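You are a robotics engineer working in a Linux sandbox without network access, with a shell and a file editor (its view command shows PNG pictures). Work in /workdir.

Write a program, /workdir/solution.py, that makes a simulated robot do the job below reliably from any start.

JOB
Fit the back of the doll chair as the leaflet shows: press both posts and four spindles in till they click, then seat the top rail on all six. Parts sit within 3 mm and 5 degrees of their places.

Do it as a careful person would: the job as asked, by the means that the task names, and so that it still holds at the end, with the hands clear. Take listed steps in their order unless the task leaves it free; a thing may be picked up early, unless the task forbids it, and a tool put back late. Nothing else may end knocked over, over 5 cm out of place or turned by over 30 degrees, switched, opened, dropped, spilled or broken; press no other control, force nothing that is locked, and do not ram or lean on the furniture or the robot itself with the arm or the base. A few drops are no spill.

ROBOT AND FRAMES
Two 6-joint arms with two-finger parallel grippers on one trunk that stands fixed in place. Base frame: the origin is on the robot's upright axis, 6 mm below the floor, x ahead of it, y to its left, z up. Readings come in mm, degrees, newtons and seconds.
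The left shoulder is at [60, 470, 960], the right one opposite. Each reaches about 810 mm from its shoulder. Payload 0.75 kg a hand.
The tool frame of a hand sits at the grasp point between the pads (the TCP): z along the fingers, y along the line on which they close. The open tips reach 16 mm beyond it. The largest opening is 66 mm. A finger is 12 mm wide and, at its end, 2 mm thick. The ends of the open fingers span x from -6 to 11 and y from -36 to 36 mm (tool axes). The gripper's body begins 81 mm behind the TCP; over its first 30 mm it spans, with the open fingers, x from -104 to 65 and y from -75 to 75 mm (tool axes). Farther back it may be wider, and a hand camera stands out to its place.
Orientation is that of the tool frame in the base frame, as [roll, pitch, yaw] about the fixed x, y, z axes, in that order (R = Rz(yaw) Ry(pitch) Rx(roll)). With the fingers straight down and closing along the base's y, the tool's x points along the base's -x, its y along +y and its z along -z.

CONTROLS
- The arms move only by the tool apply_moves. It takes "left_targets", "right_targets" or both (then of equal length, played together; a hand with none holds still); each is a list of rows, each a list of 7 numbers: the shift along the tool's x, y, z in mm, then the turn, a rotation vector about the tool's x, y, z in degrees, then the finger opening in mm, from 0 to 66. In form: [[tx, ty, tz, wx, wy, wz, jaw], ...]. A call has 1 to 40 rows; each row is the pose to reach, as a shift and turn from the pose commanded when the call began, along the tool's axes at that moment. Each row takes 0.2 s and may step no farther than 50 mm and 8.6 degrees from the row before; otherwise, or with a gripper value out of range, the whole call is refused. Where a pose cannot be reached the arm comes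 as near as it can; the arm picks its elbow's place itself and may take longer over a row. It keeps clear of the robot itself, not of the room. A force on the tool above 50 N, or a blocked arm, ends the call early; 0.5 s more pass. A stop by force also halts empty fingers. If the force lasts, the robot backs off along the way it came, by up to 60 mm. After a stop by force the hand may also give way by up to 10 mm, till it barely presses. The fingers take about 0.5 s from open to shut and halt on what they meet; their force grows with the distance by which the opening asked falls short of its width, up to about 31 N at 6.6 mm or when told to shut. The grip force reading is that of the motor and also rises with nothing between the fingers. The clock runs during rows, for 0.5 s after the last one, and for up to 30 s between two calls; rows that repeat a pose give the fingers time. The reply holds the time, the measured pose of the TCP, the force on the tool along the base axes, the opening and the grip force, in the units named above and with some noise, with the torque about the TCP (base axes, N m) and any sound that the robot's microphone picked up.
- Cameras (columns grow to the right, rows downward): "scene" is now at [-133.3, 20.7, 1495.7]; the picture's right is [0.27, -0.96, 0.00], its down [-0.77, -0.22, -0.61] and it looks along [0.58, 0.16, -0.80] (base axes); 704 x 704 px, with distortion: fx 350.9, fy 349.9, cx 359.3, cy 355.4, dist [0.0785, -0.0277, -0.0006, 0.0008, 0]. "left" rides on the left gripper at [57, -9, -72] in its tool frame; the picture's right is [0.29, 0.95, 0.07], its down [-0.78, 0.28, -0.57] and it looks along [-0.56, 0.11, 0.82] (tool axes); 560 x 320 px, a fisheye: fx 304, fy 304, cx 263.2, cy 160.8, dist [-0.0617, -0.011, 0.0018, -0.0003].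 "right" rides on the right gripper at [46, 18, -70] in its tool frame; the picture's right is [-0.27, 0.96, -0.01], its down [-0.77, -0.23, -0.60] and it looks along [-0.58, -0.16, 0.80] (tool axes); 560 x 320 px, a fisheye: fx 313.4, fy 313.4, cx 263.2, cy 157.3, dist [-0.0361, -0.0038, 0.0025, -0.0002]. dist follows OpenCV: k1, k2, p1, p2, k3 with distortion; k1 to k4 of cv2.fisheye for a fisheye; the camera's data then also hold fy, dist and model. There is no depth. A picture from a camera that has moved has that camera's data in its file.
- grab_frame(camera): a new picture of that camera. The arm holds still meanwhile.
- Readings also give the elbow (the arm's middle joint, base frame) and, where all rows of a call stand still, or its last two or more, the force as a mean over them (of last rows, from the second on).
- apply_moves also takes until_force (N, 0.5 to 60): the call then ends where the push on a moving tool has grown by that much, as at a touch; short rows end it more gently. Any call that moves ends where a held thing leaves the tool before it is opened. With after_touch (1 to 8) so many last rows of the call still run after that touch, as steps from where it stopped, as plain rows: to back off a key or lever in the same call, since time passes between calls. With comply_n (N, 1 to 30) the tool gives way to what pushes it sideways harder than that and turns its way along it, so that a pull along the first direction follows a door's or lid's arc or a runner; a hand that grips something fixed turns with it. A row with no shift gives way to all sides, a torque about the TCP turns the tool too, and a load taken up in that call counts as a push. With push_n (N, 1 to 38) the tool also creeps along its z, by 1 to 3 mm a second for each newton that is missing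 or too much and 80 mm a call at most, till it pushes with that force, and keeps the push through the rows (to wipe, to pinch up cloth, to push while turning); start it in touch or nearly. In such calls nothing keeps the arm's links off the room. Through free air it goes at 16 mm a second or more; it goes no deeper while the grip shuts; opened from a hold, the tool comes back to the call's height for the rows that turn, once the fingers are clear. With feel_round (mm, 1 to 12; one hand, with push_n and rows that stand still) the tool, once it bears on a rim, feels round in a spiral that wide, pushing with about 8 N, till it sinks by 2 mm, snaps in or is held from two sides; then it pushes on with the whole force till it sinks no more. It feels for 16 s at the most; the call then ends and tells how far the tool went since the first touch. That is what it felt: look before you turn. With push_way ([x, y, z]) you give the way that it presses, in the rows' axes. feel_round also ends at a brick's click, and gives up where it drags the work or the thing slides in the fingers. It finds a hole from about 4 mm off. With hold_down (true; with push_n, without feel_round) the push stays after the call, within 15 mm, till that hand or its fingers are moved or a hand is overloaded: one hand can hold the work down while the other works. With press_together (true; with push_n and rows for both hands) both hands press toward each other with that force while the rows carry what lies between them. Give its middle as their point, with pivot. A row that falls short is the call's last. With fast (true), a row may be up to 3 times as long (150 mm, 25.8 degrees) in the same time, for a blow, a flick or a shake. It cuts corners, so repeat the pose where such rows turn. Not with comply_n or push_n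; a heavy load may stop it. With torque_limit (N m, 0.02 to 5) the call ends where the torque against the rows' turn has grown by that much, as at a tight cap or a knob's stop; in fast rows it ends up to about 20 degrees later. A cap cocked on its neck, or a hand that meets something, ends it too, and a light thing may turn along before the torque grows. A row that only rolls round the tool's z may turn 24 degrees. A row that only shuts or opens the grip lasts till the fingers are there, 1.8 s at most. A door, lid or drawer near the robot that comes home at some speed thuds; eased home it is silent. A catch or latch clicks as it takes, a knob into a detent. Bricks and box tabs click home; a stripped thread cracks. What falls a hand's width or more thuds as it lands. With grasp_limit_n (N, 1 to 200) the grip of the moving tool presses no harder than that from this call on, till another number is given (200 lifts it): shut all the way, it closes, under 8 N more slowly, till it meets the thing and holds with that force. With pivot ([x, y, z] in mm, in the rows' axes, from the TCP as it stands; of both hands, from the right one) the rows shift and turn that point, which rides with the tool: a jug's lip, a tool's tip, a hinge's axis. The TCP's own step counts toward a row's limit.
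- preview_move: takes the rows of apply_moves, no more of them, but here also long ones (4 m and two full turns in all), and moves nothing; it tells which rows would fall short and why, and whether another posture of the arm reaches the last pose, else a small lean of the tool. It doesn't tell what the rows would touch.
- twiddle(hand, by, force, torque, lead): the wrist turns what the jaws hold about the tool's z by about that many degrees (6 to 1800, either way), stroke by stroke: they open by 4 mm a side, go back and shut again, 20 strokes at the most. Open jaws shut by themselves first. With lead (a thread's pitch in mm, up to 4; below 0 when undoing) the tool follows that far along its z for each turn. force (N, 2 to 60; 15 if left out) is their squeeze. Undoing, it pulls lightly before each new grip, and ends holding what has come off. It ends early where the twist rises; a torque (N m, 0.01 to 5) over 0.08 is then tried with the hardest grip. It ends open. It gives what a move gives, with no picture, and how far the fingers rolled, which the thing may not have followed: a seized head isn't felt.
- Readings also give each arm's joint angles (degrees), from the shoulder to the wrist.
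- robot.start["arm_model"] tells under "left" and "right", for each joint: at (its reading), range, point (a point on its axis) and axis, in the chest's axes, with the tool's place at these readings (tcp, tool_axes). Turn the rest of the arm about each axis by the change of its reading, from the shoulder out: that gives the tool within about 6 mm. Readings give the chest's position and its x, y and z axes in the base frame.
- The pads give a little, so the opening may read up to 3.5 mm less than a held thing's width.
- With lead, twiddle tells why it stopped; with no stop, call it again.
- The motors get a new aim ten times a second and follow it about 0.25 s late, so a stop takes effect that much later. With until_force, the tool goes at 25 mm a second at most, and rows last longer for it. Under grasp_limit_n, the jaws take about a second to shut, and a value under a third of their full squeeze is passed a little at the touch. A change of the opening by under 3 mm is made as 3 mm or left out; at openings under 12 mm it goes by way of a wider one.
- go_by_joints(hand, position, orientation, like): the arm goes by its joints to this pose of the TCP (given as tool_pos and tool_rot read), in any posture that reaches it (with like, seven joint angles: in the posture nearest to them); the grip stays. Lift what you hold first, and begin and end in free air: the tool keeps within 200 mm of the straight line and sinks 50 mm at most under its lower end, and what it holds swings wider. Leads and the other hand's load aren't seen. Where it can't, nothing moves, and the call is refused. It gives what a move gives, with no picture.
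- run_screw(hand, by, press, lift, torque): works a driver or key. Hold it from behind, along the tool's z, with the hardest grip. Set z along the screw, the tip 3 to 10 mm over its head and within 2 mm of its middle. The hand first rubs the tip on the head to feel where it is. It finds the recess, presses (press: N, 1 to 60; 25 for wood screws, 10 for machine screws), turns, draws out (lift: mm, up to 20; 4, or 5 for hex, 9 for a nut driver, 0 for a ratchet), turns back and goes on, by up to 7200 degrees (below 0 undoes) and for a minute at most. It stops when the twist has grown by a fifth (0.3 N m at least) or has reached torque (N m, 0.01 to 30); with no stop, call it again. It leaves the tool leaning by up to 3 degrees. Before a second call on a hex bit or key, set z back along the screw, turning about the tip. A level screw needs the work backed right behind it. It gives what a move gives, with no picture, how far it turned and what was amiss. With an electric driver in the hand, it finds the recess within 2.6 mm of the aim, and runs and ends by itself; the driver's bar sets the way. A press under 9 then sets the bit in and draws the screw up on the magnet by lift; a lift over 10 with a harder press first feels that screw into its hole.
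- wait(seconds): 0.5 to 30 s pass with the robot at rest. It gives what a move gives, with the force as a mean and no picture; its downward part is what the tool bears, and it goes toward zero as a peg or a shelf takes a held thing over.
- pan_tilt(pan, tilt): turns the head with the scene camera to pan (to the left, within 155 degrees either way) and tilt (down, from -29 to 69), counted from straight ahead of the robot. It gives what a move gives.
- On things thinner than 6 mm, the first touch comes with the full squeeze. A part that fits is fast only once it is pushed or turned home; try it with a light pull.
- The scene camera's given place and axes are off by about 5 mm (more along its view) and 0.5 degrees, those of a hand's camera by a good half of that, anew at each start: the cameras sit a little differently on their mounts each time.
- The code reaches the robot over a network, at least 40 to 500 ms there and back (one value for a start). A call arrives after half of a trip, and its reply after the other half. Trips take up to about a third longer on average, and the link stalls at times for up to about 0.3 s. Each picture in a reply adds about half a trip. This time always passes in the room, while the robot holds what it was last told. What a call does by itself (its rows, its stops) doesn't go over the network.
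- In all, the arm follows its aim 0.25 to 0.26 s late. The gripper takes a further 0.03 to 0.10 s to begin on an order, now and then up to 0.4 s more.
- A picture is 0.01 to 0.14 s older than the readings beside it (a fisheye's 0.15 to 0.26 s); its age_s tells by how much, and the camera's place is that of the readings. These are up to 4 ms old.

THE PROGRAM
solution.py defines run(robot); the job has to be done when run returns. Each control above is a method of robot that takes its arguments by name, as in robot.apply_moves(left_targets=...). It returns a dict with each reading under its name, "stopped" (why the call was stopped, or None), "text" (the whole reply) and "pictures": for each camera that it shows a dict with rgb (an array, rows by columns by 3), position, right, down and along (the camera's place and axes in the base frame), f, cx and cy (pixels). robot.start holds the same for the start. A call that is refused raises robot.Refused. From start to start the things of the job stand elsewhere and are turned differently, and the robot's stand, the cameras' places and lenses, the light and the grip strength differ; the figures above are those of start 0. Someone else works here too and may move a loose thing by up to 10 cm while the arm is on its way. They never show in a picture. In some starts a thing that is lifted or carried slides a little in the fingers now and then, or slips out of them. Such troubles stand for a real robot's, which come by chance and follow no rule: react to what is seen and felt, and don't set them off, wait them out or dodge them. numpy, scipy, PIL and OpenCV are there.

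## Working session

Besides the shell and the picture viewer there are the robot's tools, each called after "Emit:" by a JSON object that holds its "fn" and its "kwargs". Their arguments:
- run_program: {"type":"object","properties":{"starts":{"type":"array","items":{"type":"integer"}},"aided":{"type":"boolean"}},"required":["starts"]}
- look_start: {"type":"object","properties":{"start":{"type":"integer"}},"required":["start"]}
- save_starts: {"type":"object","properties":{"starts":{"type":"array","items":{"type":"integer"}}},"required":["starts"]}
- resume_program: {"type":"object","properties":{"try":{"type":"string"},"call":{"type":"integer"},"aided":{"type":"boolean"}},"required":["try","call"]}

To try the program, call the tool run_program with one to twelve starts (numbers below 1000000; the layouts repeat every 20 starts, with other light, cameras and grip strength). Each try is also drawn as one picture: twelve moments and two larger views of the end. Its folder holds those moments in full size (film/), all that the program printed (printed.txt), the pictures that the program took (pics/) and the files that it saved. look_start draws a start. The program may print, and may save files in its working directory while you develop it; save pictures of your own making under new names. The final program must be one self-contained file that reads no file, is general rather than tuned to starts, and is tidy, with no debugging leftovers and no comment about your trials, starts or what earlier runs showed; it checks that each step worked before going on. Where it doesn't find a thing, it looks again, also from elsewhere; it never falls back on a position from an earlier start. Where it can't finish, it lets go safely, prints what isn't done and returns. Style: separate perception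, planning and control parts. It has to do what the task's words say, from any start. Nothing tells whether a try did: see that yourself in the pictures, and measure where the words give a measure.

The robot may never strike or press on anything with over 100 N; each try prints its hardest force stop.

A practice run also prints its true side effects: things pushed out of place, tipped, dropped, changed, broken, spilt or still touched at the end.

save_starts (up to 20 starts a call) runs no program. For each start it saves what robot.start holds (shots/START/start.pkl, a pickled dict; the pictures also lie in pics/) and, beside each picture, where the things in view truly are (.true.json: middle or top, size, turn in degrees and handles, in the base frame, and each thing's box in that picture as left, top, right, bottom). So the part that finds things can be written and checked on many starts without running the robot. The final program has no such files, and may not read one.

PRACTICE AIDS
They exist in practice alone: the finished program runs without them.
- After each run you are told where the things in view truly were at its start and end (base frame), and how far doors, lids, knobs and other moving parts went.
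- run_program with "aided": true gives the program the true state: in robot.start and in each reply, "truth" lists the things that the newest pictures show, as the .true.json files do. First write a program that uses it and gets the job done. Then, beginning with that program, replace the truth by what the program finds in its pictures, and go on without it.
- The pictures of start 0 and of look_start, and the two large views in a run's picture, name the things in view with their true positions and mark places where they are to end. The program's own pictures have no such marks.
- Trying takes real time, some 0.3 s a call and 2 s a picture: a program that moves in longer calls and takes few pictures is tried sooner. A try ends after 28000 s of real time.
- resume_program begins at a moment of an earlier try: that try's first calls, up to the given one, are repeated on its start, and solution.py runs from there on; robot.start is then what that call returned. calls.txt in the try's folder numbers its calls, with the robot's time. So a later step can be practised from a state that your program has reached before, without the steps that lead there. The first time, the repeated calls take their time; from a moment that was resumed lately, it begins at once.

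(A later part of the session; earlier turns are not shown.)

```bash
cd /workdir && cat src/40* src/50*
```

```text
# ======================================================================================
# Perception, part 2: fitting known shapes to a picture
# ======================================================================================

# margin: how far round a body nothing else is trusted to be in view; holes: (middle, radius) of empty ones.
Body = namedtuple("Body", "name shape margin holes", defaults=(1.5, ()))
Fit = namedtuple("Fit", "state covariance found expected surprise merit")


class Marks:
    """The edge points and holes of the sought bodies that a picture should show at one state.

    Each mark is one row: a pixel, the direction in which it is measured, and how far it moves
    that way for each variable of the state. A hole makes two rows. The last variables are the flaws
    of the picture itself: outlines of each kind may look swollen, and all of it a little warped.
    """

    SPACING, FLAWS = 4, 11

    def __init__(self, picture, bodies, sought, poses, slopes, flaws):
        self.picture, self.bodies, self.poses = picture, bodies, poses
        self.backs = inverse(poses)
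        edges, holes = [np.zeros((0, 10))], [np.zeros((0, 10))]
        for index, body in enumerate(bodies):
            if body.name in sought:
                edges.append(self.edge_rows(index))
                holes += [self.hole_rows(index, *hole) for hole in body.holes]
        self.edge_count = sum(map(len, edges))
        rows = np.vstack(edges + holes)
        points, self.pixels, self.normals = rows[:, :3], rows[:, 3:5], rows[:, 5:7]
        self.kind, self.owner, self.area = rows[:, 7].astype(int), rows[:, 8].astype(int), rows[:, 9]
        points = np.c_[points, np.ones(len(points))]
        seen = np.einsum("nij,nj->ni", poses[self.owner, :3], points)
        gradient = np.stack([((picture.project(seen + 0.01 * axis) - picture.project(seen)) * self.normals)
                             .sum(axis=1) / 0.01 for axis in np.eye(3)], axis=1)
        zoom, is_edge = picture.focal[0] / np.linalg.norm(seen, axis=1), np.arange(len(rows)) < self.edge_count
        swell = np.eye(5)[self.kind] * (is_edge * np.hypot(0.2, 0.1 * zoom))[:, None]
        warp = np.c_[0.002 * (self.pixels - picture.centre), np.full(len(rows), 0.2)]
        flawed = np.c_[swell, warp * self.normals[:, :1], warp * self.normals[:, 1:]]
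        self.pixels = self.pixels + self.normals * (flawed @ flaws)[:, None]
        self.slopes = np.c_[np.einsum("ni,knij,nj->nk", gradient, slopes[:, self.owner, :3], points, optimize=True),
                            flawed]
        self.noise = np.hypot(0.8, 0.35 * zoom)
        self.noise[self.edge_count:] /= 3
        self.worth = np.where(is_edge, 1.0, 5.0)

    def in_view(self, index, points):
        seen = carry(self.poses[index], points)
        free = self.picture.covers(seen)
        for other, (body, back) in enumerate(zip(self.bodies, self.backs)):
            if other != index and free.any():
                free[free] = ~body.shape.hides(back[:3, 3], carry(back, seen[free]), body.margin)
        return free

    def edge_rows(self, index):
        edges = self.bodies[index].shape.edges(self.backs[index][:3, 3])
        free = self.in_view(index, edges.points)
        points, along, outward, kind = (part[free] for part in edges)
        pixels, ahead, outside = (self.picture.project(carry(self.poses[index], points + 0.1 * step))
                                  for step in (0, along, outward))
        normals = unit((ahead - pixels)[:, ::-1] * [1, -1])
        normals *= np.sign((normals * (outside - pixels)).sum(axis=1, keepdims=True))
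        spacing = self.SPACING if self.picture.fisheye else 2
        _, kept = np.unique(np.c_[pixels // spacing, normals.round()], axis=0, return_index=True)
        return np.c_[points, pixels, normals, kind, np.full(len(kind), index), np.zeros(len(kind))][kept]

    def hole_rows(self, index, middle, radius):
        rim = middle + radius * np.array([(*cos_sin(angle), 0) for angle in range(0, 360, 20)])
        if unit(self.backs[index][:3, 3] - middle)[2] < 0.12 or not self.in_view(index, rim).all():
            return np.zeros((0, 10))
        m = cv2.moments(self.picture.project(carry(self.poses[index], rim)).astype(np.float32))
        return np.array([(*middle, m["m10"] / m["m00"], m["m01"] / m["m00"], *normal, 0, index, m["m00"])
                         for normal in np.eye(2)])

    def search(self, reach):
        """Collects, for each mark, the best few places in the picture where it may truly be."""
        count = self.edge_count
        score, exact = self.picture.edge_candidates(self.pixels[:count], self.normals[:count],
                                                    self.kind[:count], reach)
        best = np.argsort(-score, axis=1)[:, :2 + reach // 8]
        self.scores = np.take_along_axis(score, best, 1).astype(np.float32)
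        self.offsets = np.take_along_axis(exact, best, 1).astype(np.float32)
        spots = np.vstack([self.picture.dark_spots, (-1e3, -1e3, 1)])
        self.spot_offsets = spots[:, :2] - self.pixels[count:, None]
        ratio = (spots[:, 2] + 12) / (self.area[count:, None] + 12)
        self.spot_scores = (ratio > 0.6) & (ratio < 2.0)

    def match(self, moved, blur):
        """For rows of supposed shifts of the marks: the matching offsets, and how good each match is."""
        count = self.edge_count
        fits = self.scores * np.exp(-0.5 * ((self.offsets - moved[:, :count, None].astype(np.float32)) / blur) ** 2)
        offsets = self.offsets[np.arange(count), fits.argmax(axis=2)]
        holes = np.repeat(moved[:, count:].reshape(len(moved), -1, 2), 2, axis=1)
        misses = np.linalg.norm(self.spot_offsets - holes[:, :, None], axis=3)
        spot_fits = self.spot_scores * np.exp(-0.5 * (misses / blur) ** 2)
        spots = self.spot_offsets[np.arange(holes.shape[1]), spot_fits.argmax(axis=2)]
        return (np.c_[offsets, (spots * self.normals[count:]).sum(axis=2)],
                np.c_[fits.max(axis=2), spot_fits.max(axis=2)])


class ShapeFitter:
    """Finds the state at which the sought bodies lie on their outlines in a picture.

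    poses_at(state) gives each body's pose in the camera's frame. The state is searched in units of
    its own uncertainty, from many first guesses, and the best result is a Kalman update.
    """

    def __init__(self, picture, bodies, poses_at):
        self.picture, self.bodies, self.poses_at = picture, bodies, poses_at

    def marks(self, deviation):
        return Marks(self.picture, self.bodies, self.sought,
                     self.poses_at(self.state + self.root @ deviation), self.slopes, deviation[-Marks.FLAWS:])

    def prepare(self, sought, state, covariance):
        """Finds the few directions of the state that move the sought bodies, and gives their marks."""
        values, vectors = np.linalg.eigh(covariance)
        root = (vectors * np.sqrt(np.abs(values)))[:, values > 1e-12]
        poses = self.poses_at(state)
        slopes = np.array([(self.poses_at(state + 1e-3 * column) - poses) / 1e-3 for column in root.T])
        chosen = [body.name in sought for body in self.bodies]
        basis, weights, _ = np.linalg.svd(slopes[:, chosen].reshape(len(slopes), -1), full_matrices=False)
        basis = basis[:, weights > 1e-5]
        self.sought, self.state = sought, state
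        self.root, self.slopes = np.pad(root @ basis, ((0, 0), (0, Marks.FLAWS))), np.tensordot(basis.T, slopes, 1)
        return self.marks(np.zeros(self.root.shape[1]))

    def narrowed(self, covariance, information):
        return covariance - self.root @ (np.eye(len(information)) - inverse(information)) @ self.root.T

    def foresee(self, sought, state, covariance):
        """The covariance that a good fit would leave."""
        marks = self.prepare(sought, state, covariance)
        information = (0.7 / marks.noise ** 2 * marks.slopes.T) @ marks.slopes
        return self.narrowed(covariance, information + np.eye(len(information)))

    def fit(self, sought, state, covariance):
        """The fit, or None if too little of the sought bodies is in view."""
        marks = self.prepare(sought, state, covariance)
        if marks.edge_count < 12:
            return None
        results = [self.refine(guess, covariance) for guess in self.first_guesses(marks)]
        return max(filter(None, results), key=lambda fit: fit.merit, default=None)

    def first_guesses(self, marks):
        spread = np.percentile(np.linalg.norm(marks.slopes, axis=1), 90)
        marks.search(int(np.clip(3 * spread + 4, 6, 70)))
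        size = marks.slopes.shape[1]
        guesses = np.random.default_rng(0).normal(size=(int(np.clip(25 * spread, 12, 300)), size)) * 1.2
        guesses[0] = 0
        for blur in np.geomspace(np.clip(0.7 * spread, 2.0, 12.0), 1.8, 7):
            offsets, fits = marks.match(guesses @ marks.slopes.T, blur)
            weighted = (fits * marks.worth / (2 * blur) ** 2)[:, None] * marks.slopes.T
            guesses = np.linalg.solve(weighted @ marks.slopes + np.eye(size), weighted @ offsets[..., None])[..., 0]
        moved = guesses @ marks.slopes.T
        merit = marks.match(moved, 1.8)[1] @ marks.worth - (guesses ** 2).sum(axis=1)
        chosen = []
        for k in np.argsort(-merit):
            if len(chosen) < 4 and all(np.abs(moved[k] - moved[other]).max() > 5 for other in chosen):
                chosen.append(k)
        return guesses[chosen]

    def refine(self, deviation, covariance):
        identity = np.eye(len(deviation))
        for blurs in ((4.0, 3.0, 2.5), (2.5, 2.0, 1.5), (1.2, 1.0, 1.0)):
            marks = self.marks(deviation)
            if marks.edge_count < 12:
                return None
            marks.search(int(3 * blurs[0]))
            step = np.zeros_like(deviation)
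            for blur in blurs:
                (offsets,), (fits,) = marks.match((marks.slopes @ step)[None], blur)
                weighted = fits / marks.noise ** 2 * marks.slopes.T
                information = weighted @ marks.slopes + identity
                step = np.linalg.solve(information, weighted @ offsets - deviation)
            deviation = deviation + step
        surprise = deviation @ deviation
        names = [body.name for body in self.bodies]
        found, expected = (dict(zip(names, np.bincount(marks.owner, share * marks.worth, len(names))))
                           for share in (fits > 0.3, 1.0))
        return Fit(self.state + self.root @ deviation, self.narrowed(covariance, information),
                   found, expected, surprise, (fits - 0.25) @ marks.worth - surprise)


# ======================================================================================
# Perception, part 3: one Kalman filter over the kit, the cameras and the arms' errors
# ======================================================================================


class Part:
    """A part of the kit.

    place: the one it is in, if any; leeway: how far it may have moved unseen;
    measured: whether its pose is known well enough for a grasp.
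    """

    def __init__(self, name, shape):
        self.name, self.shape = name, shape
        self.place, self.leeway, self.measured, self.fitted = None, None, False, False

    @property
    def mates(self):
        """The points of the part that have to meet their counterparts."""
        return np.array([(0, POST_Y, 0), (0, -POST_Y, 0)] if self.shape is RAIL else [(0, 0, -TENON)])

    @property
    def middle(self):
        return UP * (ARCH[0, 1] if self.shape is RAIL else STICK) / 2


class World:
    """A tree of frames, each with an uncertain twist against its parent; pictures narrow them down."""

    JOINT_OFFSETS = (0.8, 0.8, 1.0, 2.5, 1.8, 2.5)
    PLAY = np.array([0.6, 0.6, 0.6, 0.25, 0.25, 0.25])

    def __init__(self, arms, pictures):
        self.arms, self.parts = arms, []
        self.gains = {camera: white_balance(data["rgb"]) for camera, data in pictures.items()}
        self.pictures = {camera: Picture(data, self.gains[camera]) for camera, data in pictures.items()}
        self.state, self.covariance = np.zeros(0), np.zeros((0, 0))
        self.slots, self.links = {}, {}
        self.postures = {side: arm.q for side, arm in arms.items()}
        self.link("scene camera", None, self.pictures["scene"].told_pose, (4, 4, 9, 0.4, 0.4, 0.4))
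        for side, arm in arms.items():
            self.link(side + " base", None, np.eye(4), (2.5, 2.5, 2.5, 0.3, 0.3, 0.3),
                      about=shift(*arm.kinematics.shoulder))
            self.renew(side + " joints", self.JOINT_OFFSETS)
            self.link(side, side + " joints", np.eye(4), self.PLAY)
            self.link(side + " camera", side, inverse(arm.tool) @ self.pictures[side].told_pose,
                      (1.6, 1.6, 4.0, 0.2, 0.2, 0.2))

    def renew(self, name, spread):
        """Forgets all that is known about a group of variables."""
        if name not in self.slots:
            self.slots = {**self.slots, name: len(self.state) + np.arange(len(spread))}
            self.state = np.pad(self.state, (0, len(spread)))
            self.covariance = np.pad(self.covariance, (0, len(spread)))
        self.loosen(name, spread, keep=0.0)

    def loosen(self, name, spread, keep=1.0):
        """Allows for a change of unknown direction in a group of variables."""
        factors, noise = np.ones_like(self.state), np.zeros_like(self.state)
        factors[self.slots[name]], noise[self.slots[name]] = keep, spread
        self.state = self.state * factors
        self.covariance = self.covariance * np.outer(factors, factors) + np.diag(noise ** 2)

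    def loosen_along(self, name, change):
        """Allows for about this change, forward or back, in a group of variables."""
        way = np.zeros_like(self.state)
        way[self.slots[name]] = change
        self.covariance = self.covariance + np.outer(way, way)

    def link(self, name, parent, rest, spread, about=None):
        """Puts a frame at rest in its parent; spread holds along and about the axes of about."""
        about = rest if about is None else about
        self.links = {**self.links, name: (parent, about, inverse(about) @ rest)}
        self.renew(name, spread)

    def put(self, part, parent, rest, spread, about=None):
        self.link(part.name, parent, rest, spread, about)
        if part not in self.parts:
            self.parts = self.parts + [part]

    def put_in_hand(self, part, side, pinch):
        self.put(part, side, self.relative(part.name, side), (0.8, 1.0, 0.8, 1.0, 1.0, 1.0), about=shift(*pinch))
        part.place, part.leeway = None, (5, 0.5, 5, 3, 10, 3)

    def put_in_place(self, part, place, pose, height_spread=0.3):
        play = 2.0 if place in RESTS else 0.25
        self.put(part, "board" if place in STANDS else "chair", pose, (play, play, height_spread, 0.3, 0.3, play))
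        part.place, part.leeway, part.measured = place, (1 + 4 * play, 1 + 4 * play, 4, 3, 3, 4 * play), True

    def lose(self, part):
        self.parts = [other for other in self.parts if other is not part]
        part.place, part.measured, part.fitted = None, False, False

    def free_places(self, shape, places):
        taken = [part.place for part in self.parts]
        return [place for place in places if place.shape is shape and place not in taken]

    def fixed_parts(self):
        """The parts that ride with the board."""
        return [part for part in self.parts if part.fitted or part.place in STANDS]

    def move_arm(self, side, q):
        """The play of an arm is known the less, the farther it goes from where it was seen."""
        keep = np.exp(-np.linalg.norm(q - self.postures[side]) / 80)
        self.loosen(side, self.PLAY * np.sqrt(1 - keep ** 2), keep)
        self.postures = {**self.postures, side: q}

    def held_by(self, side):
        return next((part for part in self.parts if self.links[part.name][0] == side), None)

    def pose(self, name, state=None, known=None):
        state = self.state if state is None else state
        known = {None: np.eye(4)} if known is None else known
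        if name not in known:
            values = state[self.slots[name]]
            if name in self.links:
                parent, before, after = self.links[name]
                twist = from_twist(values[:6]) @ sized(1 + values[6]) if len(values) > 6 else from_twist(values)
                known[name] = self.pose(parent, state, known) @ before @ twist @ after
            else:
                side = name.split()[0]
                known[name] = (self.pose(side + " base", state, known)
                               @ self.arms[side].kinematics.tool(self.postures[side] + values))
        return known[name]

    def relative(self, name, other, state=None):
        return inverse(self.pose(other, state)) @ self.pose(name, state)

    def slopes(self, name, other, points):
        """How points of one frame move along x and y of another with each variable."""
        here = carry(self.relative(name, other), points)
        moved = [carry(self.relative(name, other, self.state + 1e-4 * step), points)
                 for step in np.eye(len(self.state))]
        return ((np.array(moved) - here) / 1e-4)[..., :2].transpose(1, 2, 0)

    def doubt(self, slopes, covariance=None):
        """The largest standard deviation of the points with these slopes."""
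        covariance = self.covariance if covariance is None else covariance
        return np.sqrt(np.linalg.eigvalsh(slopes @ covariance @ slopes.transpose(0, 2, 1)).max())

    def solids(self):
        """All that a picture may show: a body, the frame that carries it and its pose in that frame."""
        same, solids = np.eye(4), []
        for side, arm in self.arms.items():
            solids += [(Body(side + " fingers", finger), side, shift(y=sign * arm.gap / 2))
                       for sign, finger in FINGERS.items()]
            solids += [(Body(side + " hand", block, 2.0), side, same) for block in HAND_BLOCKS]
            solids += [(Body(side + " hand", HAND_CAMERA, 3.0), side + " camera", same),
                       (Body(side + " hand", FOREARM, 10.0), None, arm.kinematics.frames(self.postures[side])[1])]
        if "board" in self.links:
            holes = [(hole.pose[:3, 3], shape.tenon_radius + 0.2)
                     for shape in (POST, SPINDLE) for hole in self.free_places(shape, HOLES)]
            solids += [(Body("seat", SEAT, 0.3, holes), "chair", same), (Body("legs", LEGS, 0.0), "chair", same)]
            solids += [(Body("stand", block, 0.3), "board", same) for block in STAND_BLOCKS]
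            solids += [(Body(part.name, part.shape, 1.0), part.name, same) for part in self.parts]
        return solids

    def fitter(self, camera):
        """A fitter for the camera's latest picture."""
        bodies, frames, places = zip(*(solid for solid in self.solids() if solid[0].name != camera + " hand"))
        places = np.array(places)

        def poses_at(state):
            known = {None: np.eye(4)}
            return (inverse(self.pose(camera + " camera", state, known))
                    @ np.array([self.pose(frame, state, known) for frame in frames]) @ places)

        return ShapeFitter(self.pictures[camera], bodies, poses_at)

    def take_picture(self, camera, data):
        self.pictures[camera] = Picture(data, self.gains[camera])
        if camera == "scene":
            self.links = {**self.links, "scene camera": (None, self.pictures[camera].told_pose, np.eye(4))}

    def match(self, camera, sought, movable=None, leeway=None):
        """Fits the sought bodies, also supposing that the frame movable has moved by about leeway.

        Takes in the better fit and gives it; gives False if the bodies aren't there, None if they are out of view.
        """
        fitter = self.fitter(camera)
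        fit = fitter.fit(sought, self.state, self.covariance)
        if fit is None or sum(fit.expected.values()) < 25:
            return None
        if movable and (fit.merit < 0.55 * sum(fit.expected.values()) or fit.surprise > 5):
            moved = copy.copy(self)
            moved.loosen(movable, leeway)
            other = fitter.fit(sought, moved.state, moved.covariance)
            if other and other.merit > fit.merit + 4 + 0.05 * abs(fit.merit):
                fit = other
        if sum(fit.found.values()) < 0.5 * sum(fit.expected.values()) or fit.surprise > 40:
            return False
        self.state, self.covariance = fit.state, fit.covariance
        return fit

    def match_kit(self, camera, leave_out=None):
        """Fits the seat and the parts that ride with it."""
        names = {part.name for part in self.fixed_parts() if part is not leave_out}
        return self.match(camera, names | {"seat"}, "board", (8, 8, 0, 0, 0, 2, 0))

    def match_part(self, camera, part):
        return self.match(camera, {part.name}, part.name, part.leeway)
```

```bash
cd /workdir && cat src/55* src/70*
```

```text
# ======================================================================================
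# Perception, part 4: finding things whose places aren't known
# ======================================================================================


class Search:
    """Slides silhouettes over a picture to get first guesses, and lets the fitter choose among them."""

    TILE, BORDER = 64, 300

    def __init__(self, world, camera):
        self.world, self.camera, self.picture = world, camera, world.pictures[camera]
        self.eye, self.board = world.pose(camera + " camera"), world.pose("board")
        self.size = sized(np.linalg.norm(self.board[:3, 0]))

    def on_level(self, pixel, height):
        """The point at this height that the pixel shows, or None."""
        ray = self.eye[:3, :3] @ self.picture.rays([pixel])[0]
        far = (height - self.eye[2, 3]) / min(ray[2], -1e-6)
        return self.eye[:3, 3] + ray * far if 120 < far < 1400 else None

    def outlines(self, clouds, pose):
        view = inverse(self.eye) @ pose
        return [cv2.convexHull(self.picture.project(carry(view, cloud)).astype(np.float32))[:, 0] for cloud in clouds]

    @staticmethod
    def drawn(outlines, corner, size):
        mask = np.zeros(size[::-1], np.uint8)
        for outline in outlines:
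            cv2.fillConvexPoly(mask, np.round((outline - corner) * 8).astype(np.int32), 1, shift=3)
        return mask

    def slide(self, padded, outlines, reach):
        """Shifts a silhouette by up to reach pixels till the likeness is high inside it and low round it.

        Gives the difference between the two, and the shift.
        """
        corners = np.vstack(outlines).astype(int)
        low, high = corners.min(axis=0) - 5, corners.max(axis=0) + 6
        (left, top), (right, bottom) = low + self.BORDER - reach, high + self.BORDER + reach
        if min(left, top, padded.shape[1] - right, padded.shape[0] - bottom) < 0:
            return 0.0, np.zeros(2)
        mask = self.drawn(outlines, low, high - low)
        ring = cv2.dilate(mask, np.ones((9, 9), np.uint8)) - mask
        template = (mask / mask.sum() - ring / ring.sum()).astype(np.float32)
        _, score, _, best = cv2.minMaxLoc(cv2.matchTemplate(padded[top:bottom, left:right], template, cv2.TM_CCORR))
        return score, np.subtract(best, reach)

    def sweep(self, likeness, clouds, lies, plausible=lambda point, margin: True):
        """Scores and poses for the clouds. lies: pairs of a height and a turn; the level place is searched for."""
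        half, padded, found = self.TILE // 2, np.pad(likeness.astype(np.float32), self.BORDER), []
        for column, row in itertools.product(*(range(half, size + half, self.TILE) for size in self.picture.size)):
            if (likeness[row - half:row + half, column - half:column + half] > 0.6).sum() < 20:
                continue
            anchors = {height: self.on_level((column, row), height) for height in dict(lies)}
            anchors = {height: at for height, at in anchors.items() if at is not None and plausible(at, 110)}
            for height, turn in lies:
                if height in anchors:
                    score, moved = self.slide(padded, self.outlines(clouds, shift(*anchors[height]) @ turn), half)
                    anchor = self.on_level(moved + (column, row), height) if score > 0.25 else None
                    if anchor is not None and plausible(anchor, 15):
                        found.append((score, shift(*anchor) @ turn))
        return found

    @staticmethod
    def best_of(found):
        found = sorted(found, key=lambda entry: -entry[0])
        return [guess for score, guess in found[:6] if score > max(0.25, 0.8 * found[0][0])]

    def choose(self, trials, sought):
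        """Fits each supposed world and takes over the best one. Gives its number, or None."""
        fits = {number: fit for number, trial in enumerate(trials) if (fit := trial.match(self.camera, sought))}
        best = max(fits, key=lambda number: fits[number].merit, default=None)
        if best is not None:
            vars(self.world).update(vars(trials[best]))
        return best

    def find_kit(self, known_height):
        """Finds the board by the seat and the parts that ride with it. Tells whether it did."""
        world, parts = self.world, self.world.fixed_parts()
        clouds = [SEAT.corners] + [carry(world.relative(part.name, "board"), part.shape.wire(40))
                                   for part in parts if part.shape.kind == PAINT]
        heights = [self.board[2, 3]] if known_height else range(740, 1000, 25)
        lies = [(height, turn_z(yaw) @ self.size) for height in heights for yaw in range(-48, 49, 6)]
        trials = []
        for pose in self.best_of(self.sweep(self.picture.likeness(PAINT), clouds, lies)):
            trials.append(copy.copy(world))
            trials[-1].link("board", None, pose, (5, 5, 0.5, 0, 0, 3, 0.002))
            if not known_height:
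                trials[-1].loosen_along("board", (*50 * unit(carry(inverse(pose), self.eye[:3, 3])), 0, 0, 0, 0))
        found = self.choose(trials, {part.name for part in parts} | {"seat"}) is not None
        if found and not known_height:  # one picture can't tell a larger kit from a nearer one
            world.loosen_along("board", 0.02 * np.r_[-carry(inverse(world.pose("board")), self.eye[:3, 3]), 0, 0, 0, 1])
        return found

    def unexplained(self, part):
        """The likeness of the picture to the part, damped where other known things are."""
        world, likeness = self.world, self.picture.likeness(part.shape.kind)
        outlines = [self.outlines([body.shape.wire(40)], world.pose(frame) @ place)[0]
                    for body, frame, place in world.solids()
                    if body.name != part.name and body.shape.kind == part.shape.kind]
        known = cv2.dilate(self.drawn(outlines, 0, self.picture.size), np.ones((3, 3), np.uint8))
        return np.where(known, 0.4 * likeness, likeness)

    def find_part(self, part, near, radius):
        """Finds a part in one of its places, or lying about within radius of near. Tells whether it did."""
        world, likeness, clouds = self.world, self.unexplained(part), [part.shape.wire(40)]
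        back = inverse(self.board)

        def plausible(point, margin):
            point, level = carry(back, [point]), carry(back, point)[2]
            under = [block for block in SUPPORTS if abs(block.corners[:, 2].max() - level) < 1]
            return (np.linalg.norm((point - carry(back, near))[0, :2]) < radius + margin
                    and min(block.distance(point) for block in under) < margin
                    and min(BOARD.distance(point + 1 * UP), LEAFLET_SPACE.distance(point + 60 * UP) + 40) > -margin)

        lies = [(carry(self.board, level * UP)[2], turn_z(yaw) @ self.size @ lie)
                for level in (0, STAND_Z, BOARD_Z, TABLE_Z) for lie in LIES[part.shape] for yaw in range(0, 180, 6)]
        found = [(score, (back @ pose, None)) for score, pose in self.sweep(likeness, clouds, lies, plausible)]
        padded = np.pad(likeness.astype(np.float32), self.BORDER)
        found += [(self.slide(padded, self.outlines(clouds, self.board @ place.pose), 2)[0], (place.pose, place))
                  for place in world.free_places(part.shape, STANDS + HOLES + [CREST])]
        guesses = self.best_of(found)
        if part.shape is not RAIL:  # a silhouette hardly tells a stick's ends apart
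            swap = inverse(LIES[part.shape][0]) @ turn_z(180) @ LIES[part.shape][0]
            guesses += [(pose @ swap, None) for pose, place in guesses if place is None]
        trials = [copy.copy(world) for _ in guesses]
        for trial, (pose, place) in zip(trials, guesses):
            trial.put(part, "board", pose, (0.5, 0.5, 2, 1, 1, 0) if place else (5, 5, 0.3, 0.3, 0.3, 4),
                      about=shift(*carry(pose, part.middle)))
        best = self.choose(trials, {part.name})
        if best is not None:
            part.place, part.leeway, part.measured = guesses[best][1], (8, 8, 6, 6, 6, 6), False
        return best is not None


def set_out_kit(world):
    """Enters the chair and the sticks in their stands, and gives all parts. Board and rail remain to be found."""
    world.link("board", None, np.eye(4), np.zeros(7))
    world.link("chair", "board", np.eye(4), (0.4, 0.4, 0, 0, 0, 0.15))
    for number, stand in enumerate(STANDS):
        part = Part(f"post {number + 1}" if stand.shape is POST else f"spindle {number - 1}", stand.shape)
        world.put_in_place(part, stand, stand.pose, 0.15)
    return world.parts + [Part("top rail", RAIL)]


# ======================================================================================
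# Control, part 1: one arm
# ======================================================================================


class Trouble(Exception):
    """A step didn't go as planned."""


class Arm:
    """Drives an arm by its joints and makes up for the lag of its soft, sticky joints."""

    GIVE = np.array([0.1, 0.31, 0.13, 0.0, 0.0, 0.0])  # degrees for each N m

    def __init__(self, side, start, call):
        self.side, self.call, self.kinematics = side, call, Kinematics(side)
        self.read(start)
        self.command, self.jaw = self.q, min(self.gap, 66.0)
        self.lag = np.array([(0, 0.2), (0, 1.1), (0.3, 0.6), (0, 0.3), (0.25, 0.35), (0, 0.3)])
        self.lag_covariance = np.array([np.eye(2) * s ** 2 for s in (0.1, 0.5, 0.3, 0.1, 0.2, 0.1)])

    def read(self, reply):
        side = self.side
        self.tool = shift(*reply[side + "_tool_pos"])
        self.tool[:3, :3] = Rotation.from_euler("xyz", reply[side + "_tool_rot"], degrees=True).as_matrix()
        coarse, fine = np.delete(reply[side + "_joint angles"], 2), self.kinematics.joints(self.tool)
        self.q = coarse if fine is None or np.abs(fine - coarse).max() > 3 else fine
        self.gap = reply[side + "_finger_gap"]
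        self.force = np.array(reply.get(side + "_mean force", reply[side + "_contact_force"]))

    def jump(self, q):
        """Goes to a posture by the robot's own means, which also makes the commanded pose known."""
        tool = self.kinematics.tool(q)
        reply = self.call("go_by_joints", hand=self.side, position=tool[:3, 3].tolist(),
                          orientation=Rotation.from_matrix(tool[:3, :3]).as_euler("xyz", degrees=True).tolist(),
                          like=np.insert(q, 2, 0).tolist())
        self.finish(reply, q)

    def finish(self, reply, command):
        self.command = self.q if reply["stopped"] else command
        if reply["stopped"]:
            raise Trouble(reply["stopped"])

    def play(self, commands):
        """Commands a row for each posture."""
        for first in range(0, len(commands), 40):
            chunk = commands[first:first + 40]
            back = inverse(self.kinematics.tool(self.command))
            rows = [to_twist(back @ self.kinematics.tool(q)).tolist() + [float(self.jaw)] for q in chunk]
            self.finish(self.call("apply_moves", **{self.side + "_targets": rows}), chunk[-1])

    def steps(self, start, goal):
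        """Postures up to goal that are each within one row of the one before."""
        step = to_twist(inverse(self.kinematics.tool(start)) @ self.kinematics.tool(goal))
        if np.linalg.norm(step[:3]) < 48 and np.linalg.norm(step[3:]) < 7.5 and np.abs(goal - start).max() < 14:
            return [goal]
        return self.steps(start, (start + goal) / 2) + self.steps((start + goal) / 2, goal)

    @staticmethod
    def sag(q):
        return np.array([0, 1.0 + 0.018 * q[1], 0, 0, 0, 0])

    def follow(self, path, touching=False):
        """Passes through the postures, each commanded ahead by the lag that is to be expected there."""
        start, last, lag, commands = self.q, self.q, self.q - self.command, [self.command]
        for q in path:
            middle, friction = self.lag[:, 0] + self.sag(q), self.lag[:, 1]
            way = np.clip(np.clip((middle - lag) / friction, -1, 1) + (q - last) / 0.06, -1, 1)
            lag, last = middle - way * friction, q
            commands += self.steps(commands[-1], q - lag)
        self.play(commands[1:] + commands[-1:])
        if not touching:
            self.learn_lag(way, np.abs(self.q - start).max())

    def learn_lag(self, way, travel):
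        """A small Kalman filter for each joint's droop and friction."""
        self.lag_covariance[:, 0, 0] += np.array([0.02, 0.06, 0.05, 0.03, 0.05, 0.03]) ** 2 * (0.5 + travel / 3)
        for joint in np.flatnonzero(np.abs(way) == 1):
            slope, covariance = np.array([1, -way[joint]]), self.lag_covariance[joint]
            noise = (0.12, 0.12, 0.15, 0.5, 0.2, 0.5)[joint]
            gain = covariance @ slope / (slope @ covariance @ slope + noise ** 2)
            miss = (self.q - self.command - self.sag(self.q))[joint] - slope @ self.lag[joint]
            self.lag[joint] += gain * np.clip(miss, -1, 1)
            covariance -= np.outer(gain, slope @ covariance)
        self.lag_covariance[:, 1, 1] += 0.02 ** 2
        self.lag[:, 1] = np.clip(self.lag[:, 1], 0.05, 3.0)

    def glide(self, postures, pace, touching=False):
        """Moves through the postures at pace degrees a row, easing in and out."""
        postures = np.array([self.q, *postures])
        weights = (1, 1, 0.8, 0.35, 0.6, 0.35)
        along = np.r_[0, np.cumsum(np.abs(np.diff(postures, axis=0) * weights).max(axis=1) + 1e-6)]
        ease = np.cumsum(np.minimum(0.2 * 2.0 ** np.arange(500), pace))
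        ease = ease[ease < along[-1] / 2]
        stations = np.r_[ease, along[-1] / 2, along[-1] - ease[::-1], along[-1]]
        self.follow(np.array([np.interp(stations, along, column) for column in postures.T]).T, touching)

    def lean(self, change, push):
        """Presses down with about push newtons while the joints turn by change; with neither, it relaxes."""
        lag = self.lag[:, 0] + self.sag(self.q) - np.clip(change / 0.1, -1, 1) * self.lag[:, 1]
        torques = -push * np.degrees(self.kinematics.jacobian(self.q, self.tool[:3, 3])[2]) / 1000
        commands = self.steps(self.command, self.q + change - lag + self.GIVE * torques)
        self.play(commands + commands[-1:] * 2)

    def relax(self):
        self.lean(np.zeros(6), 0.0)

    def grip(self, jaw):
        self.jaw = min(jaw, 66.0)
        self.play([self.command] * 2)
```

```bash
cd /workdir && cat src/60*
```

```text
# ======================================================================================
# Planning, part 1: reach, clearance and routes
# ======================================================================================


class Bundle:
    """Several solids, each as points on it and as the planes round it."""

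    def __init__(self, solids):
        clouds = [carry(pose, self.wire(shape)) for shape, pose in solids]
        planes = [shape.planes @ inverse(pose) for shape, pose in solids]
        self.points = np.vstack([np.vstack(clouds).T, np.ones(sum(map(len, clouds)))]).astype(np.float32)
        self.planes = np.vstack(planes)
        self.point_starts = np.cumsum([0, *map(len, clouds)])[:-1]
        self.plane_ends = np.cumsum([*map(len, planes)])[:-1]

    @staticmethod
    @lru_cache(maxsize=None)
    def wire(shape):
        return shape.wire(max(12.0, np.ptp(shape.wire(1e3), axis=0).max() / 10))

    def distances(self, other, pose):
        """From each of these solids to each point of the other bundle, which stands at pose."""
        heights = (self.planes @ pose).astype(np.float32) @ other.points
        return np.array([part.max(axis=0) for part in np.split(heights, self.plane_ends)])

    def gaps(self, other, pose):
        """From each of these solids to the other bundle."""
        mine = np.minimum.reduceat(other.distances(self, inverse(pose)).min(axis=0), self.point_starts)
        return np.minimum(mine, self.distances(other, pose).min(axis=1))


@lru_cache(maxsize=None)
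def finger_pair(gap):
    return Bundle([(finger, shift(y=sign * gap / 2)) for sign, finger in FINGERS.items()])


def strain(q):
    """How ill a posture suits fine work: near full stretch, a straight wrist or a joint's end."""
    return (3 * ramp(-q[2], -55, -22) ** 2 + 3 * ramp(-q[4], -28, -5) ** 2 + 2 * ramp(q[2], 140, 166) ** 2
            + ramp(np.abs(q[[3, 5]]).max(), 80, 168) ** 2 + 3 * ramp(q[1], 58, 68.5) ** 2)


class Room:
    """One arm as it is now known, and what it has to keep clear of."""

    FREE = 22.0
    SWEEP = np.array([12.0, 12.0, 8.0, 3.0, 5.0, 2.0])

    def __init__(self, world, side, leave_out=(), extra=()):
        self.side, self.kinematics = side, world.arms[side].kinematics
        self.base, self.play = world.pose(side + " base"), world.relative(side, side + " joints")
        self.offsets = world.state[world.slots[side + " joints"]]
        self.body = Bundle([(block, np.eye(4)) for block in HAND_BLOCKS]
                           + [(HAND_CAMERA, world.relative(side + " camera", side))])
        self.forearm = Bundle([(FOREARM, np.eye(4))])
        self.gap, held = round(world.arms[side].gap), world.held_by(side)
        self.load = held and Bundle([(held.shape, world.relative(held.name, side))])
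        leave_out = {*leave_out, side + " hand", side + " fingers", held and held.name}
        solids = [(body.name, body.shape, world.pose(frame) @ place) for body, frame, place in world.solids()]
        solids += [("table", block, world.pose("board")) for block in (BOARD, TABLE, LEAFLET_SPACE)]
        solids += [("robot", block, np.eye(4)) for block in ROBOT_BLOCKS]
        solids = [solid for solid in solids if solid[0] not in leave_out] + list(extra)
        self.names = [solid[0] for solid in solids]
        self.obstacles = Bundle([solid[1:] for solid in solids])

    def tool(self, q):
        """The true pose of the tool at these joint readings."""
        return self.base @ self.kinematics.tool(q + self.offsets) @ self.play

    def joints(self, tool):
        """The joint readings at which the tool truly has this pose, or None."""
        q = self.kinematics.joints(inverse(self.base) @ tool @ inverse(self.play))
        return q - self.offsets if q is not None and self.kinematics.allows(q - self.offsets) else None

    def line(self, start, goal):
        """The postures along a straight move of the tool, as far as it can be reached."""
        step, postures = to_twist(inverse(start) @ goal), []
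        count = int(max(np.linalg.norm(step[:3]) / 5, np.linalg.norm(step[3:]) / 3)) + 1
        for share in np.arange(1, count + 1) / count:
            q = self.joints(start @ from_twist(step * share))
            if q is None:
                break
            postures.append(q)
        return postures

    def gaps(self, q, gap):
        """From each obstacle to the fingers, and to the rest of the arm less a margin."""
        tool, elbow = self.tool(q), self.base @ self.kinematics.frames(q + self.offsets)[1]
        return np.array([self.obstacles.gaps(finger_pair(gap), tool),
                         np.minimum(self.obstacles.gaps(self.body, tool) - 6,
                                    self.obstacles.gaps(self.forearm, elbow) - 12)])

    def clearance(self, q):
        least = self.gaps(q, self.gap).min()
        return min(least, self.obstacles.gaps(self.load, self.tool(q)).min()) if self.load else least

    def visit(self, tools, gap, spare=1.0):
        """What it costs to work through these tool poses: the strain and a risk for each obstacle, or None."""
        postures = []
        for tool in tools:
            postures.append(self.joints(tool))
            if postures[-1] is None or not self.kinematics.allows(postures[-1], spare * Kinematics.SPARE):
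                return None
        if np.ptp(postures, axis=0).max() > 70:
            return None
        gaps = np.min([self.gaps(q, gap) for q in postures], axis=0)
        risk = np.where(gaps < -0.5, np.inf, 6 * np.exp(-np.abs(gaps) / 3) + np.exp(-np.abs(gaps) / 12))
        return np.mean([strain(q) for q in postures]) + strain(postures[0]), risk.sum(axis=0)

    def is_free(self, start, goal, tight):
        """Whether the joints can go straight; near the tight (posture, clearance) ends less room will do."""
        length, gone = np.abs(goal - start) @ self.SWEEP + 1e-6, 0.0
        while gone < length:
            q = start + (goal - start) * gone / length
            place = self.tool(q)[:3, 3]
            need = min(self.FREE, *(room - 2 + 0.15 * np.linalg.norm(place - end) for end, room in tight))
            spare = self.clearance(q) - need
            if spare < 0:
                return False
            gone += max(12.0, 1.5 * spare)
        return True

    def route(self, start, goal):
        """A short free way through the joints' space, as the postures after start, or None."""
        tight = [(self.tool(q)[:3, 3], self.clearance(q)) for q in (start, goal)]
        nodes = [start, goal]
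        for q in (start, goal):
            nodes += [self.joints(shift(z=up) @ self.tool(q) @ shift(z=-back))
                      for up, back in ((40, 0), (110, 0), (0, 60), (60, 60), (140, 70))]
        nodes += [start + (goal - start) * share + np.array([0, -rise, fold, 0, 0, 0])
                  for share in (0, 0.3, 0.7, 1) for rise, fold in ((12, 0), (28, 0), (25, 22), (45, 22))]
        nodes = np.array(nodes[:2] + [q for q in nodes[2:] if q is not None and self.kinematics.allows(q)])
        lengths = np.linalg.norm((nodes[:, None] - nodes) * self.SWEEP, axis=2) + 60
        checked = set()
        while True:
            _, before = dijkstra(lengths, indices=0, return_predecessors=True)
            if before[1] < 0:
                return None
            way = [1]
            while way[0] != 0:
                way.insert(0, before[way[0]])
            for a, b in zip(way, way[1:]):
                if (a, b) not in checked and not self.is_free(nodes[a], nodes[b], tight):
                    lengths[a, b] = lengths[b, a] = np.inf
                    break
                checked.add((a, b))
            else:
                return list(nodes[way[1:]])


# ======================================================================================
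# Planning, part 2: grasps, their order, and where the other hand watches from
# ======================================================================================

SIDES = ("left", "right")
OTHER = {"left": "right", "right": "left"}
PINCH = np.array([2.5, 0.0, 6.5])
FINGER_CORNER = np.array([7.6, 0.0, 17.0])
OPEN_GAP = {POST: 38, SPINDLE: 36, RAIL: 46}
TENON_GAP, EDGEWISE_GAP = 20, 58
LIFT = 38.0

# grasp: the pose of the point PINCH between the fingers in the part's frame; place: where the part is to go.
Step = namedtuple("Step", "cost part side grasp place")


def tool_for(part_pose, grasp):
    return rigid(part_pose @ grasp) @ shift(*-PINCH)


def opening(part, grasp):
    """How far the fingers are opened on their way to a grasp."""
    if part.shape is not RAIL and part.place not in STANDS:
        return TENON_GAP if part.place in HOLES else OPEN_GAP[part.shape] - 10
    return EDGEWISE_GAP if abs(grasp[2, 1]) > 0.5 else OPEN_GAP[part.shape]


def taking(tool):
    """The tool's poses for picking a part up: at it, before it, and lifted."""
    return [tool, shift(z=15) @ tool @ shift(z=-55), shift(z=LIFT) @ tool]


def fitting(tool, shape):
    """The tool's poses for fitting a part: home, before it with the part, and drawn back without."""
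    back = -unit(tool[:3, 2] * [1, 1, 0])
    before = shift(*(15 * back + 40 * UP)) if shape is RAIL else shift(*(60 * back + (TENON + 22) * UP))
    return [tool, before @ tool, tool @ shift(z=-55)]


def placing(tool, place):
    """The tool's poses for bringing a part to any place: there, before it with the part, and drawn back without."""
    there, before, lifted = taking(tool)
    return fitting(tool, place.shape) if place.final else [there, lifted, before]


def on_shoulder(tool, stick, height):
    """The tool, shifted so that its fingers' lower corners are this high over an upright stick's upper shoulder."""
    corner = carry(stick, (0, 0, STICK)) + height * UP + unit(tool[:3, 2] * [1, 1, 0])
    return shift(*(corner - carry(tool, FINGER_CORNER))) @ tool


def fitting_headings(side):
    return np.array([-10, 0, 7, 14, 21, 30, 42, 55]) * (-1 if side == "left" else 1)


def room_to_work(world, side, *leave_out, extra=()):
    """The room of one arm once the other one has made way."""
    return Room(world, side, {OTHER[side] + " hand", OTHER[side] + " fingers", *leave_out}, extra)


def cheapest(steps):
    return min((step for step in steps if step.cost < np.inf), key=lambda step: step.cost, default=None)


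class Choices:
    """Ways to make one visit; what they cost depends on which obstacles are there by then."""

    def __init__(self, room, visits):
        visits = {key: visit for key, visit in visits.items() if visit}
        self.names, self.keys = room.names, list(visits)
        self.strains = np.array([visit[0] for visit in visits.values()])
        self.risks = np.array([visit[1] for visit in visits.values()])

    def best(self, absent=()):
        if not self.keys:
            return np.inf, None
        costs = self.strains + self.risks[:, [name not in absent for name in self.names]].sum(axis=1)
        return costs.min(), self.keys[costs.argmin()]


class StickPlanner:
    """Chooses the next stick, hole, hand and grasp so that the fingers still fit in for the last one."""

    GRIPS = list(itertools.product((56, 72, 83), (22, 30, 38, 46, 56)))

    def __init__(self, world, parts):
        self.world, self.parts, self.shape = world, parts, parts[0].shape
        self.holes = world.free_places(self.shape, HOLES)
        later = [(hole, self.shape, world.pose("chair") @ hole.pose) for hole in self.holes]
        self.rooms = {side: room_to_work(world, side, extra=later) for side in SIDES}
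        for method in ("takings", "fittings", "taking_cost", "fitting_cost", "best_step"):
            setattr(self, method, lru_cache(maxsize=None)(getattr(self, method)))

    @staticmethod
    def grasp(grip, heading):
        return shift(z=grip[0]) @ attitude(heading, grip[1])

    def takings(self, side, grip, part):
        room, pose = self.rooms[side], self.world.pose(part.name)
        toward = bearing(-carry(inverse(pose), room.kinematics.shoulder))
        return Choices(room, {heading: room.visit(taking(tool_for(pose, self.grasp(grip, heading))),
                                                  OPEN_GAP[self.shape])
                              for heading in toward + np.array([-50, -30, -15, 0, 15, 30, 50])})

    def fittings(self, side, grip, hole):
        room, pose = self.rooms[side], self.world.pose("chair") @ hole.pose
        return Choices(room, {heading: room.visit(fitting(tool_for(pose, self.grasp(grip, heading)), self.shape),
                                                  round(2 * self.shape.shaft_radius + 4))
                              for heading in fitting_headings(side)})

    def taking_cost(self, side, grip, part, parts):
        return self.takings(side, grip, part).best({other.name for other in self.parts if other not in parts})

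    def fitting_cost(self, side, grip, hole, holes):
        return self.fittings(side, grip, hole).best(holes | {part.name for part in self.parts})[0]

    def best_step(self, parts, holes):
        """The first step of the cheapest way to put these parts into these holes."""
        best = Step(np.inf if parts else 0.0, None, None, None, None)
        for part, hole in itertools.product(self.parts, self.holes):
            if part not in parts or hole not in holes:
                continue
            rest = min(self.best_step(parts - {part}, holes - {hole}).cost, 100.0 * len(parts))
            for side, grip in itertools.product(SIDES, self.GRIPS):
                cost, heading = self.taking_cost(side, grip, part, parts - {part})
                cost += rest + (grip[0] - 56) / 25 + ((grip[1] - 48) / 22) ** 2
                if cost < best.cost:
                    cost += self.fitting_cost(side, grip, hole, holes)
                if cost < best.cost:
                    best = Step(cost, part, side, self.grasp(grip, heading), hole)
        return best

    def next_step(self):
        return cheapest([self.best_step(frozenset(self.parts), frozenset(self.holes))])


def best_grasp(room, pose, grasps, tools, gap):
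    """The cost of the best of these grasps on a part at pose, and that grasp."""
    cost, index = Choices(room, {index: room.visit(tools(tool_for(pose, grasp)), gap)
                                 for index, grasp in enumerate(grasps) if (pose @ grasp)[2, 2] < 0.1}).best()
    return cost, grasps[index or 0]


def plan_pressing(world, stick):
    """The step that brings a hand to the upper tenon of a stick that stands loose in its hole, or None."""
    pose, steps = world.pose(stick.name), []
    for side in SIDES:
        grasps = [inverse(pose) @ on_shoulder(attitude(heading, dip), pose, 3) @ shift(*PINCH)
                  for heading in bearing(world.pose("chair")[:3, 0]) + fitting_headings(side) for dip in (30, 40, 50)]
        cost, grasp = best_grasp(room_to_work(world, side, stick.name), pose, grasps, taking, TENON_GAP)
        steps.append(Step(cost, stick, side, grasp, stick.place))
    return cheapest(steps)


def rail_holds():
    """Ways to hold the rail, each as how ill it suits the seating and the grasps that are alike to the hand."""
    by_faces = [(along / 8 + ((dip - 55) / 30) ** 2, shift(0, -along, 27 - along / 10) @ attitude(90, dip))
                for dip in range(18, 91, 8) for along in (0, 12, 24, 36)]
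    by_edges = [(np.inf, shift(0, along, 17.5) @ attitude(lean, 0) @ turn_z(roll) @ shift(z=-4))
                for along in (42, -42) for lean in range(-45, 46, 15) for roll in (90, -90)]
    return [(cost, [grasp, turn_z(180) @ grasp]) for cost, grasp in by_faces + by_edges]


def fallen_stick_holds(shape):
    """The same for a stick, with the very tips of the fingers, so that they clear what it lies on."""
    holds = []
    for height, dip, roll in itertools.product((56, 70, 84), range(-50, 51, 10), (0, 180)):
        cosine, sine = cos_sin(abs(dip))
        depth = (shape.shaft_radius - 5 * sine) / cosine
        tips = shift(z=depth + PINCH[2] - FINGER_CORNER[2]) @ turn_z(roll)
        holds.append((height / 25, [shift(z=height) @ attitude(heading, dip) @ tips for heading in range(0, 360, 30)]))
    return holds


def plan_moving(world, part, holds, goals):
    """The step that takes a part straight to a goal, or to a rest from which a better grasp gets it there."""
    rooms = {side: room_to_work(world, side, part.name) for side in SIDES}
    sides, (awkwardness, alikes) = np.repeat(SIDES, len(holds)).tolist(), zip(*holds * len(SIDES))

    def table(pose, tools=taking, gap=None):
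        costs, grasps = zip(*(best_grasp(rooms[side], pose, alike, tools, gap or opening(part, alike[0]))
                              for side, alike in zip(sides, alikes)))
        return np.array(costs), grasps

    take, grasps = table(world.pose(part.name))
    arrivals = [table(world.pose("chair") @ goal.pose, partial(placing, place=goal), 30)[0] + awkwardness
                for goal in goals]
    totals, onward = dict(zip(goals, take + arrivals)), np.min(arrivals, axis=0)
    if take.min() < np.inf and (take + onward).min() > 6:
        for rest in world.free_places(part.shape, RESTS):
            there = table(world.pose("chair") @ rest.pose)[0]
            totals[rest] = take + there + 4 + abs(rest.pose[1, 3]) / 30 + (there + onward).min()
    return cheapest(Step(cost, part, side, grasp, place)
                    for place, costs in totals.items() for cost, side, grasp in zip(costs, sides, grasps))


def plan_step(world, parts):
    """What to do next about these parts of one shape, going by where they are now, or None."""
    for part in parts:
        if part.shape is RAIL:
            return plan_moving(world, part, rail_holds(), [CREST])
        if part.place in HOLES:
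            return plan_pressing(world, part)
        if part.place not in STANDS:
            return plan_moving(world, part, fallen_stick_holds(part.shape), world.free_places(part.shape, STANDS))
    return StickPlanner(world, parts).next_step()


def plan_seating(world, side, places):
    """Of these places, the one that best suits the grasp as it has turned out, and the part's pose there."""
    room, part = room_to_work(world, side), world.held_by(side)
    hold = world.relative(side, part.name)
    visits = {}
    for place in places:
        headings = fitting_headings(side) if place.final else np.arange(0, 360, 15)
        for turn in (0, 180) if part.shape is RAIL else headings + 90 - bearing(hold[:3, 1]):
            tool = rigid(world.pose("chair") @ place.pose @ turn_z(turn) @ hold)
            visits[place, turn] = room.visit(placing(tool, place), room.gap, spare=0.5)
    cost, best = Choices(room, visits).best()
    return (best[0], best[0].pose @ turn_z(best[1])) if cost < np.inf else None


def lookouts(world, room, target, distances, least):
    """Free postures from which a hand's camera sees the target between the open fingers."""
    lens = world.relative(room.side + " camera", room.side)[:3, 3]
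    sight, toward = unit(np.array([5.0, 0.0, 17.0]) - lens), bearing(target - room.kinematics.shoulder)
    for heading, dip in itertools.product(toward + np.arange(-72, 73, 18), (32, 44, 58, 74)):
        for distance in distances:
            q = room.joints(shift(*target) @ attitude(heading, dip) @ shift(*-(lens + distance * sight)))
            if q is not None and strain(q) < 3 and room.gaps(q, 66).min() > least:
                yield q
                break


def plan_watch(world, side, part, keep_free):
    """Postures from which the free hand would best measure the mates of a part against the chair, best first.

    keep_free: tool poses that the working hand is yet to take.
    """
    later = [("later", block, tool) for tool in keep_free for block in HAND_BLOCKS]
    room, slopes = Room(world, side, extra=later), world.slopes(part.name, "chair", part.mates)
    target = carry(world.pose(part.name), part.mates.mean(axis=0)) + (-15 if part.shape is RAIL else 25) * UP
    sought = {other.name for other in world.fixed_parts()} | {"seat", part.name}

    def cost(q):
        there = copy.copy(world)
        there.move_arm(side, q)
        left = there.fitter(side).foresee(sought, there.state, there.covariance)
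        return world.doubt(slopes, left) * (1 + 0.05 * strain(q))

    return sorted(lookouts(world, room, target, (160, 185, 215, 250, 300, 360), 18), key=cost)


def plan_peering(world, side, target):
    """Postures from which a hand's camera has a free and easy view of a point from well above, best first."""
    room, lens = Room(world, side), world.relative(side + " camera", side)[:3, 3]
    former = world.pose(side + " camera")[:3, 3] - target

    def cost(q):
        eye, back = carry(room.tool(q), lens), inverse(world.pose("chair"))
        hidden = SEAT.hides(carry(back, eye), carry(back, [target + 12 * UP]), 8)[0]
        return strain(q) + abs(q[3]) / 90 + 3 * hidden + 2 * (angle_between(eye - target, former) < 20)

    return sorted(lookouts(world, room, target, (260, 300, 350), 60), key=cost)
```

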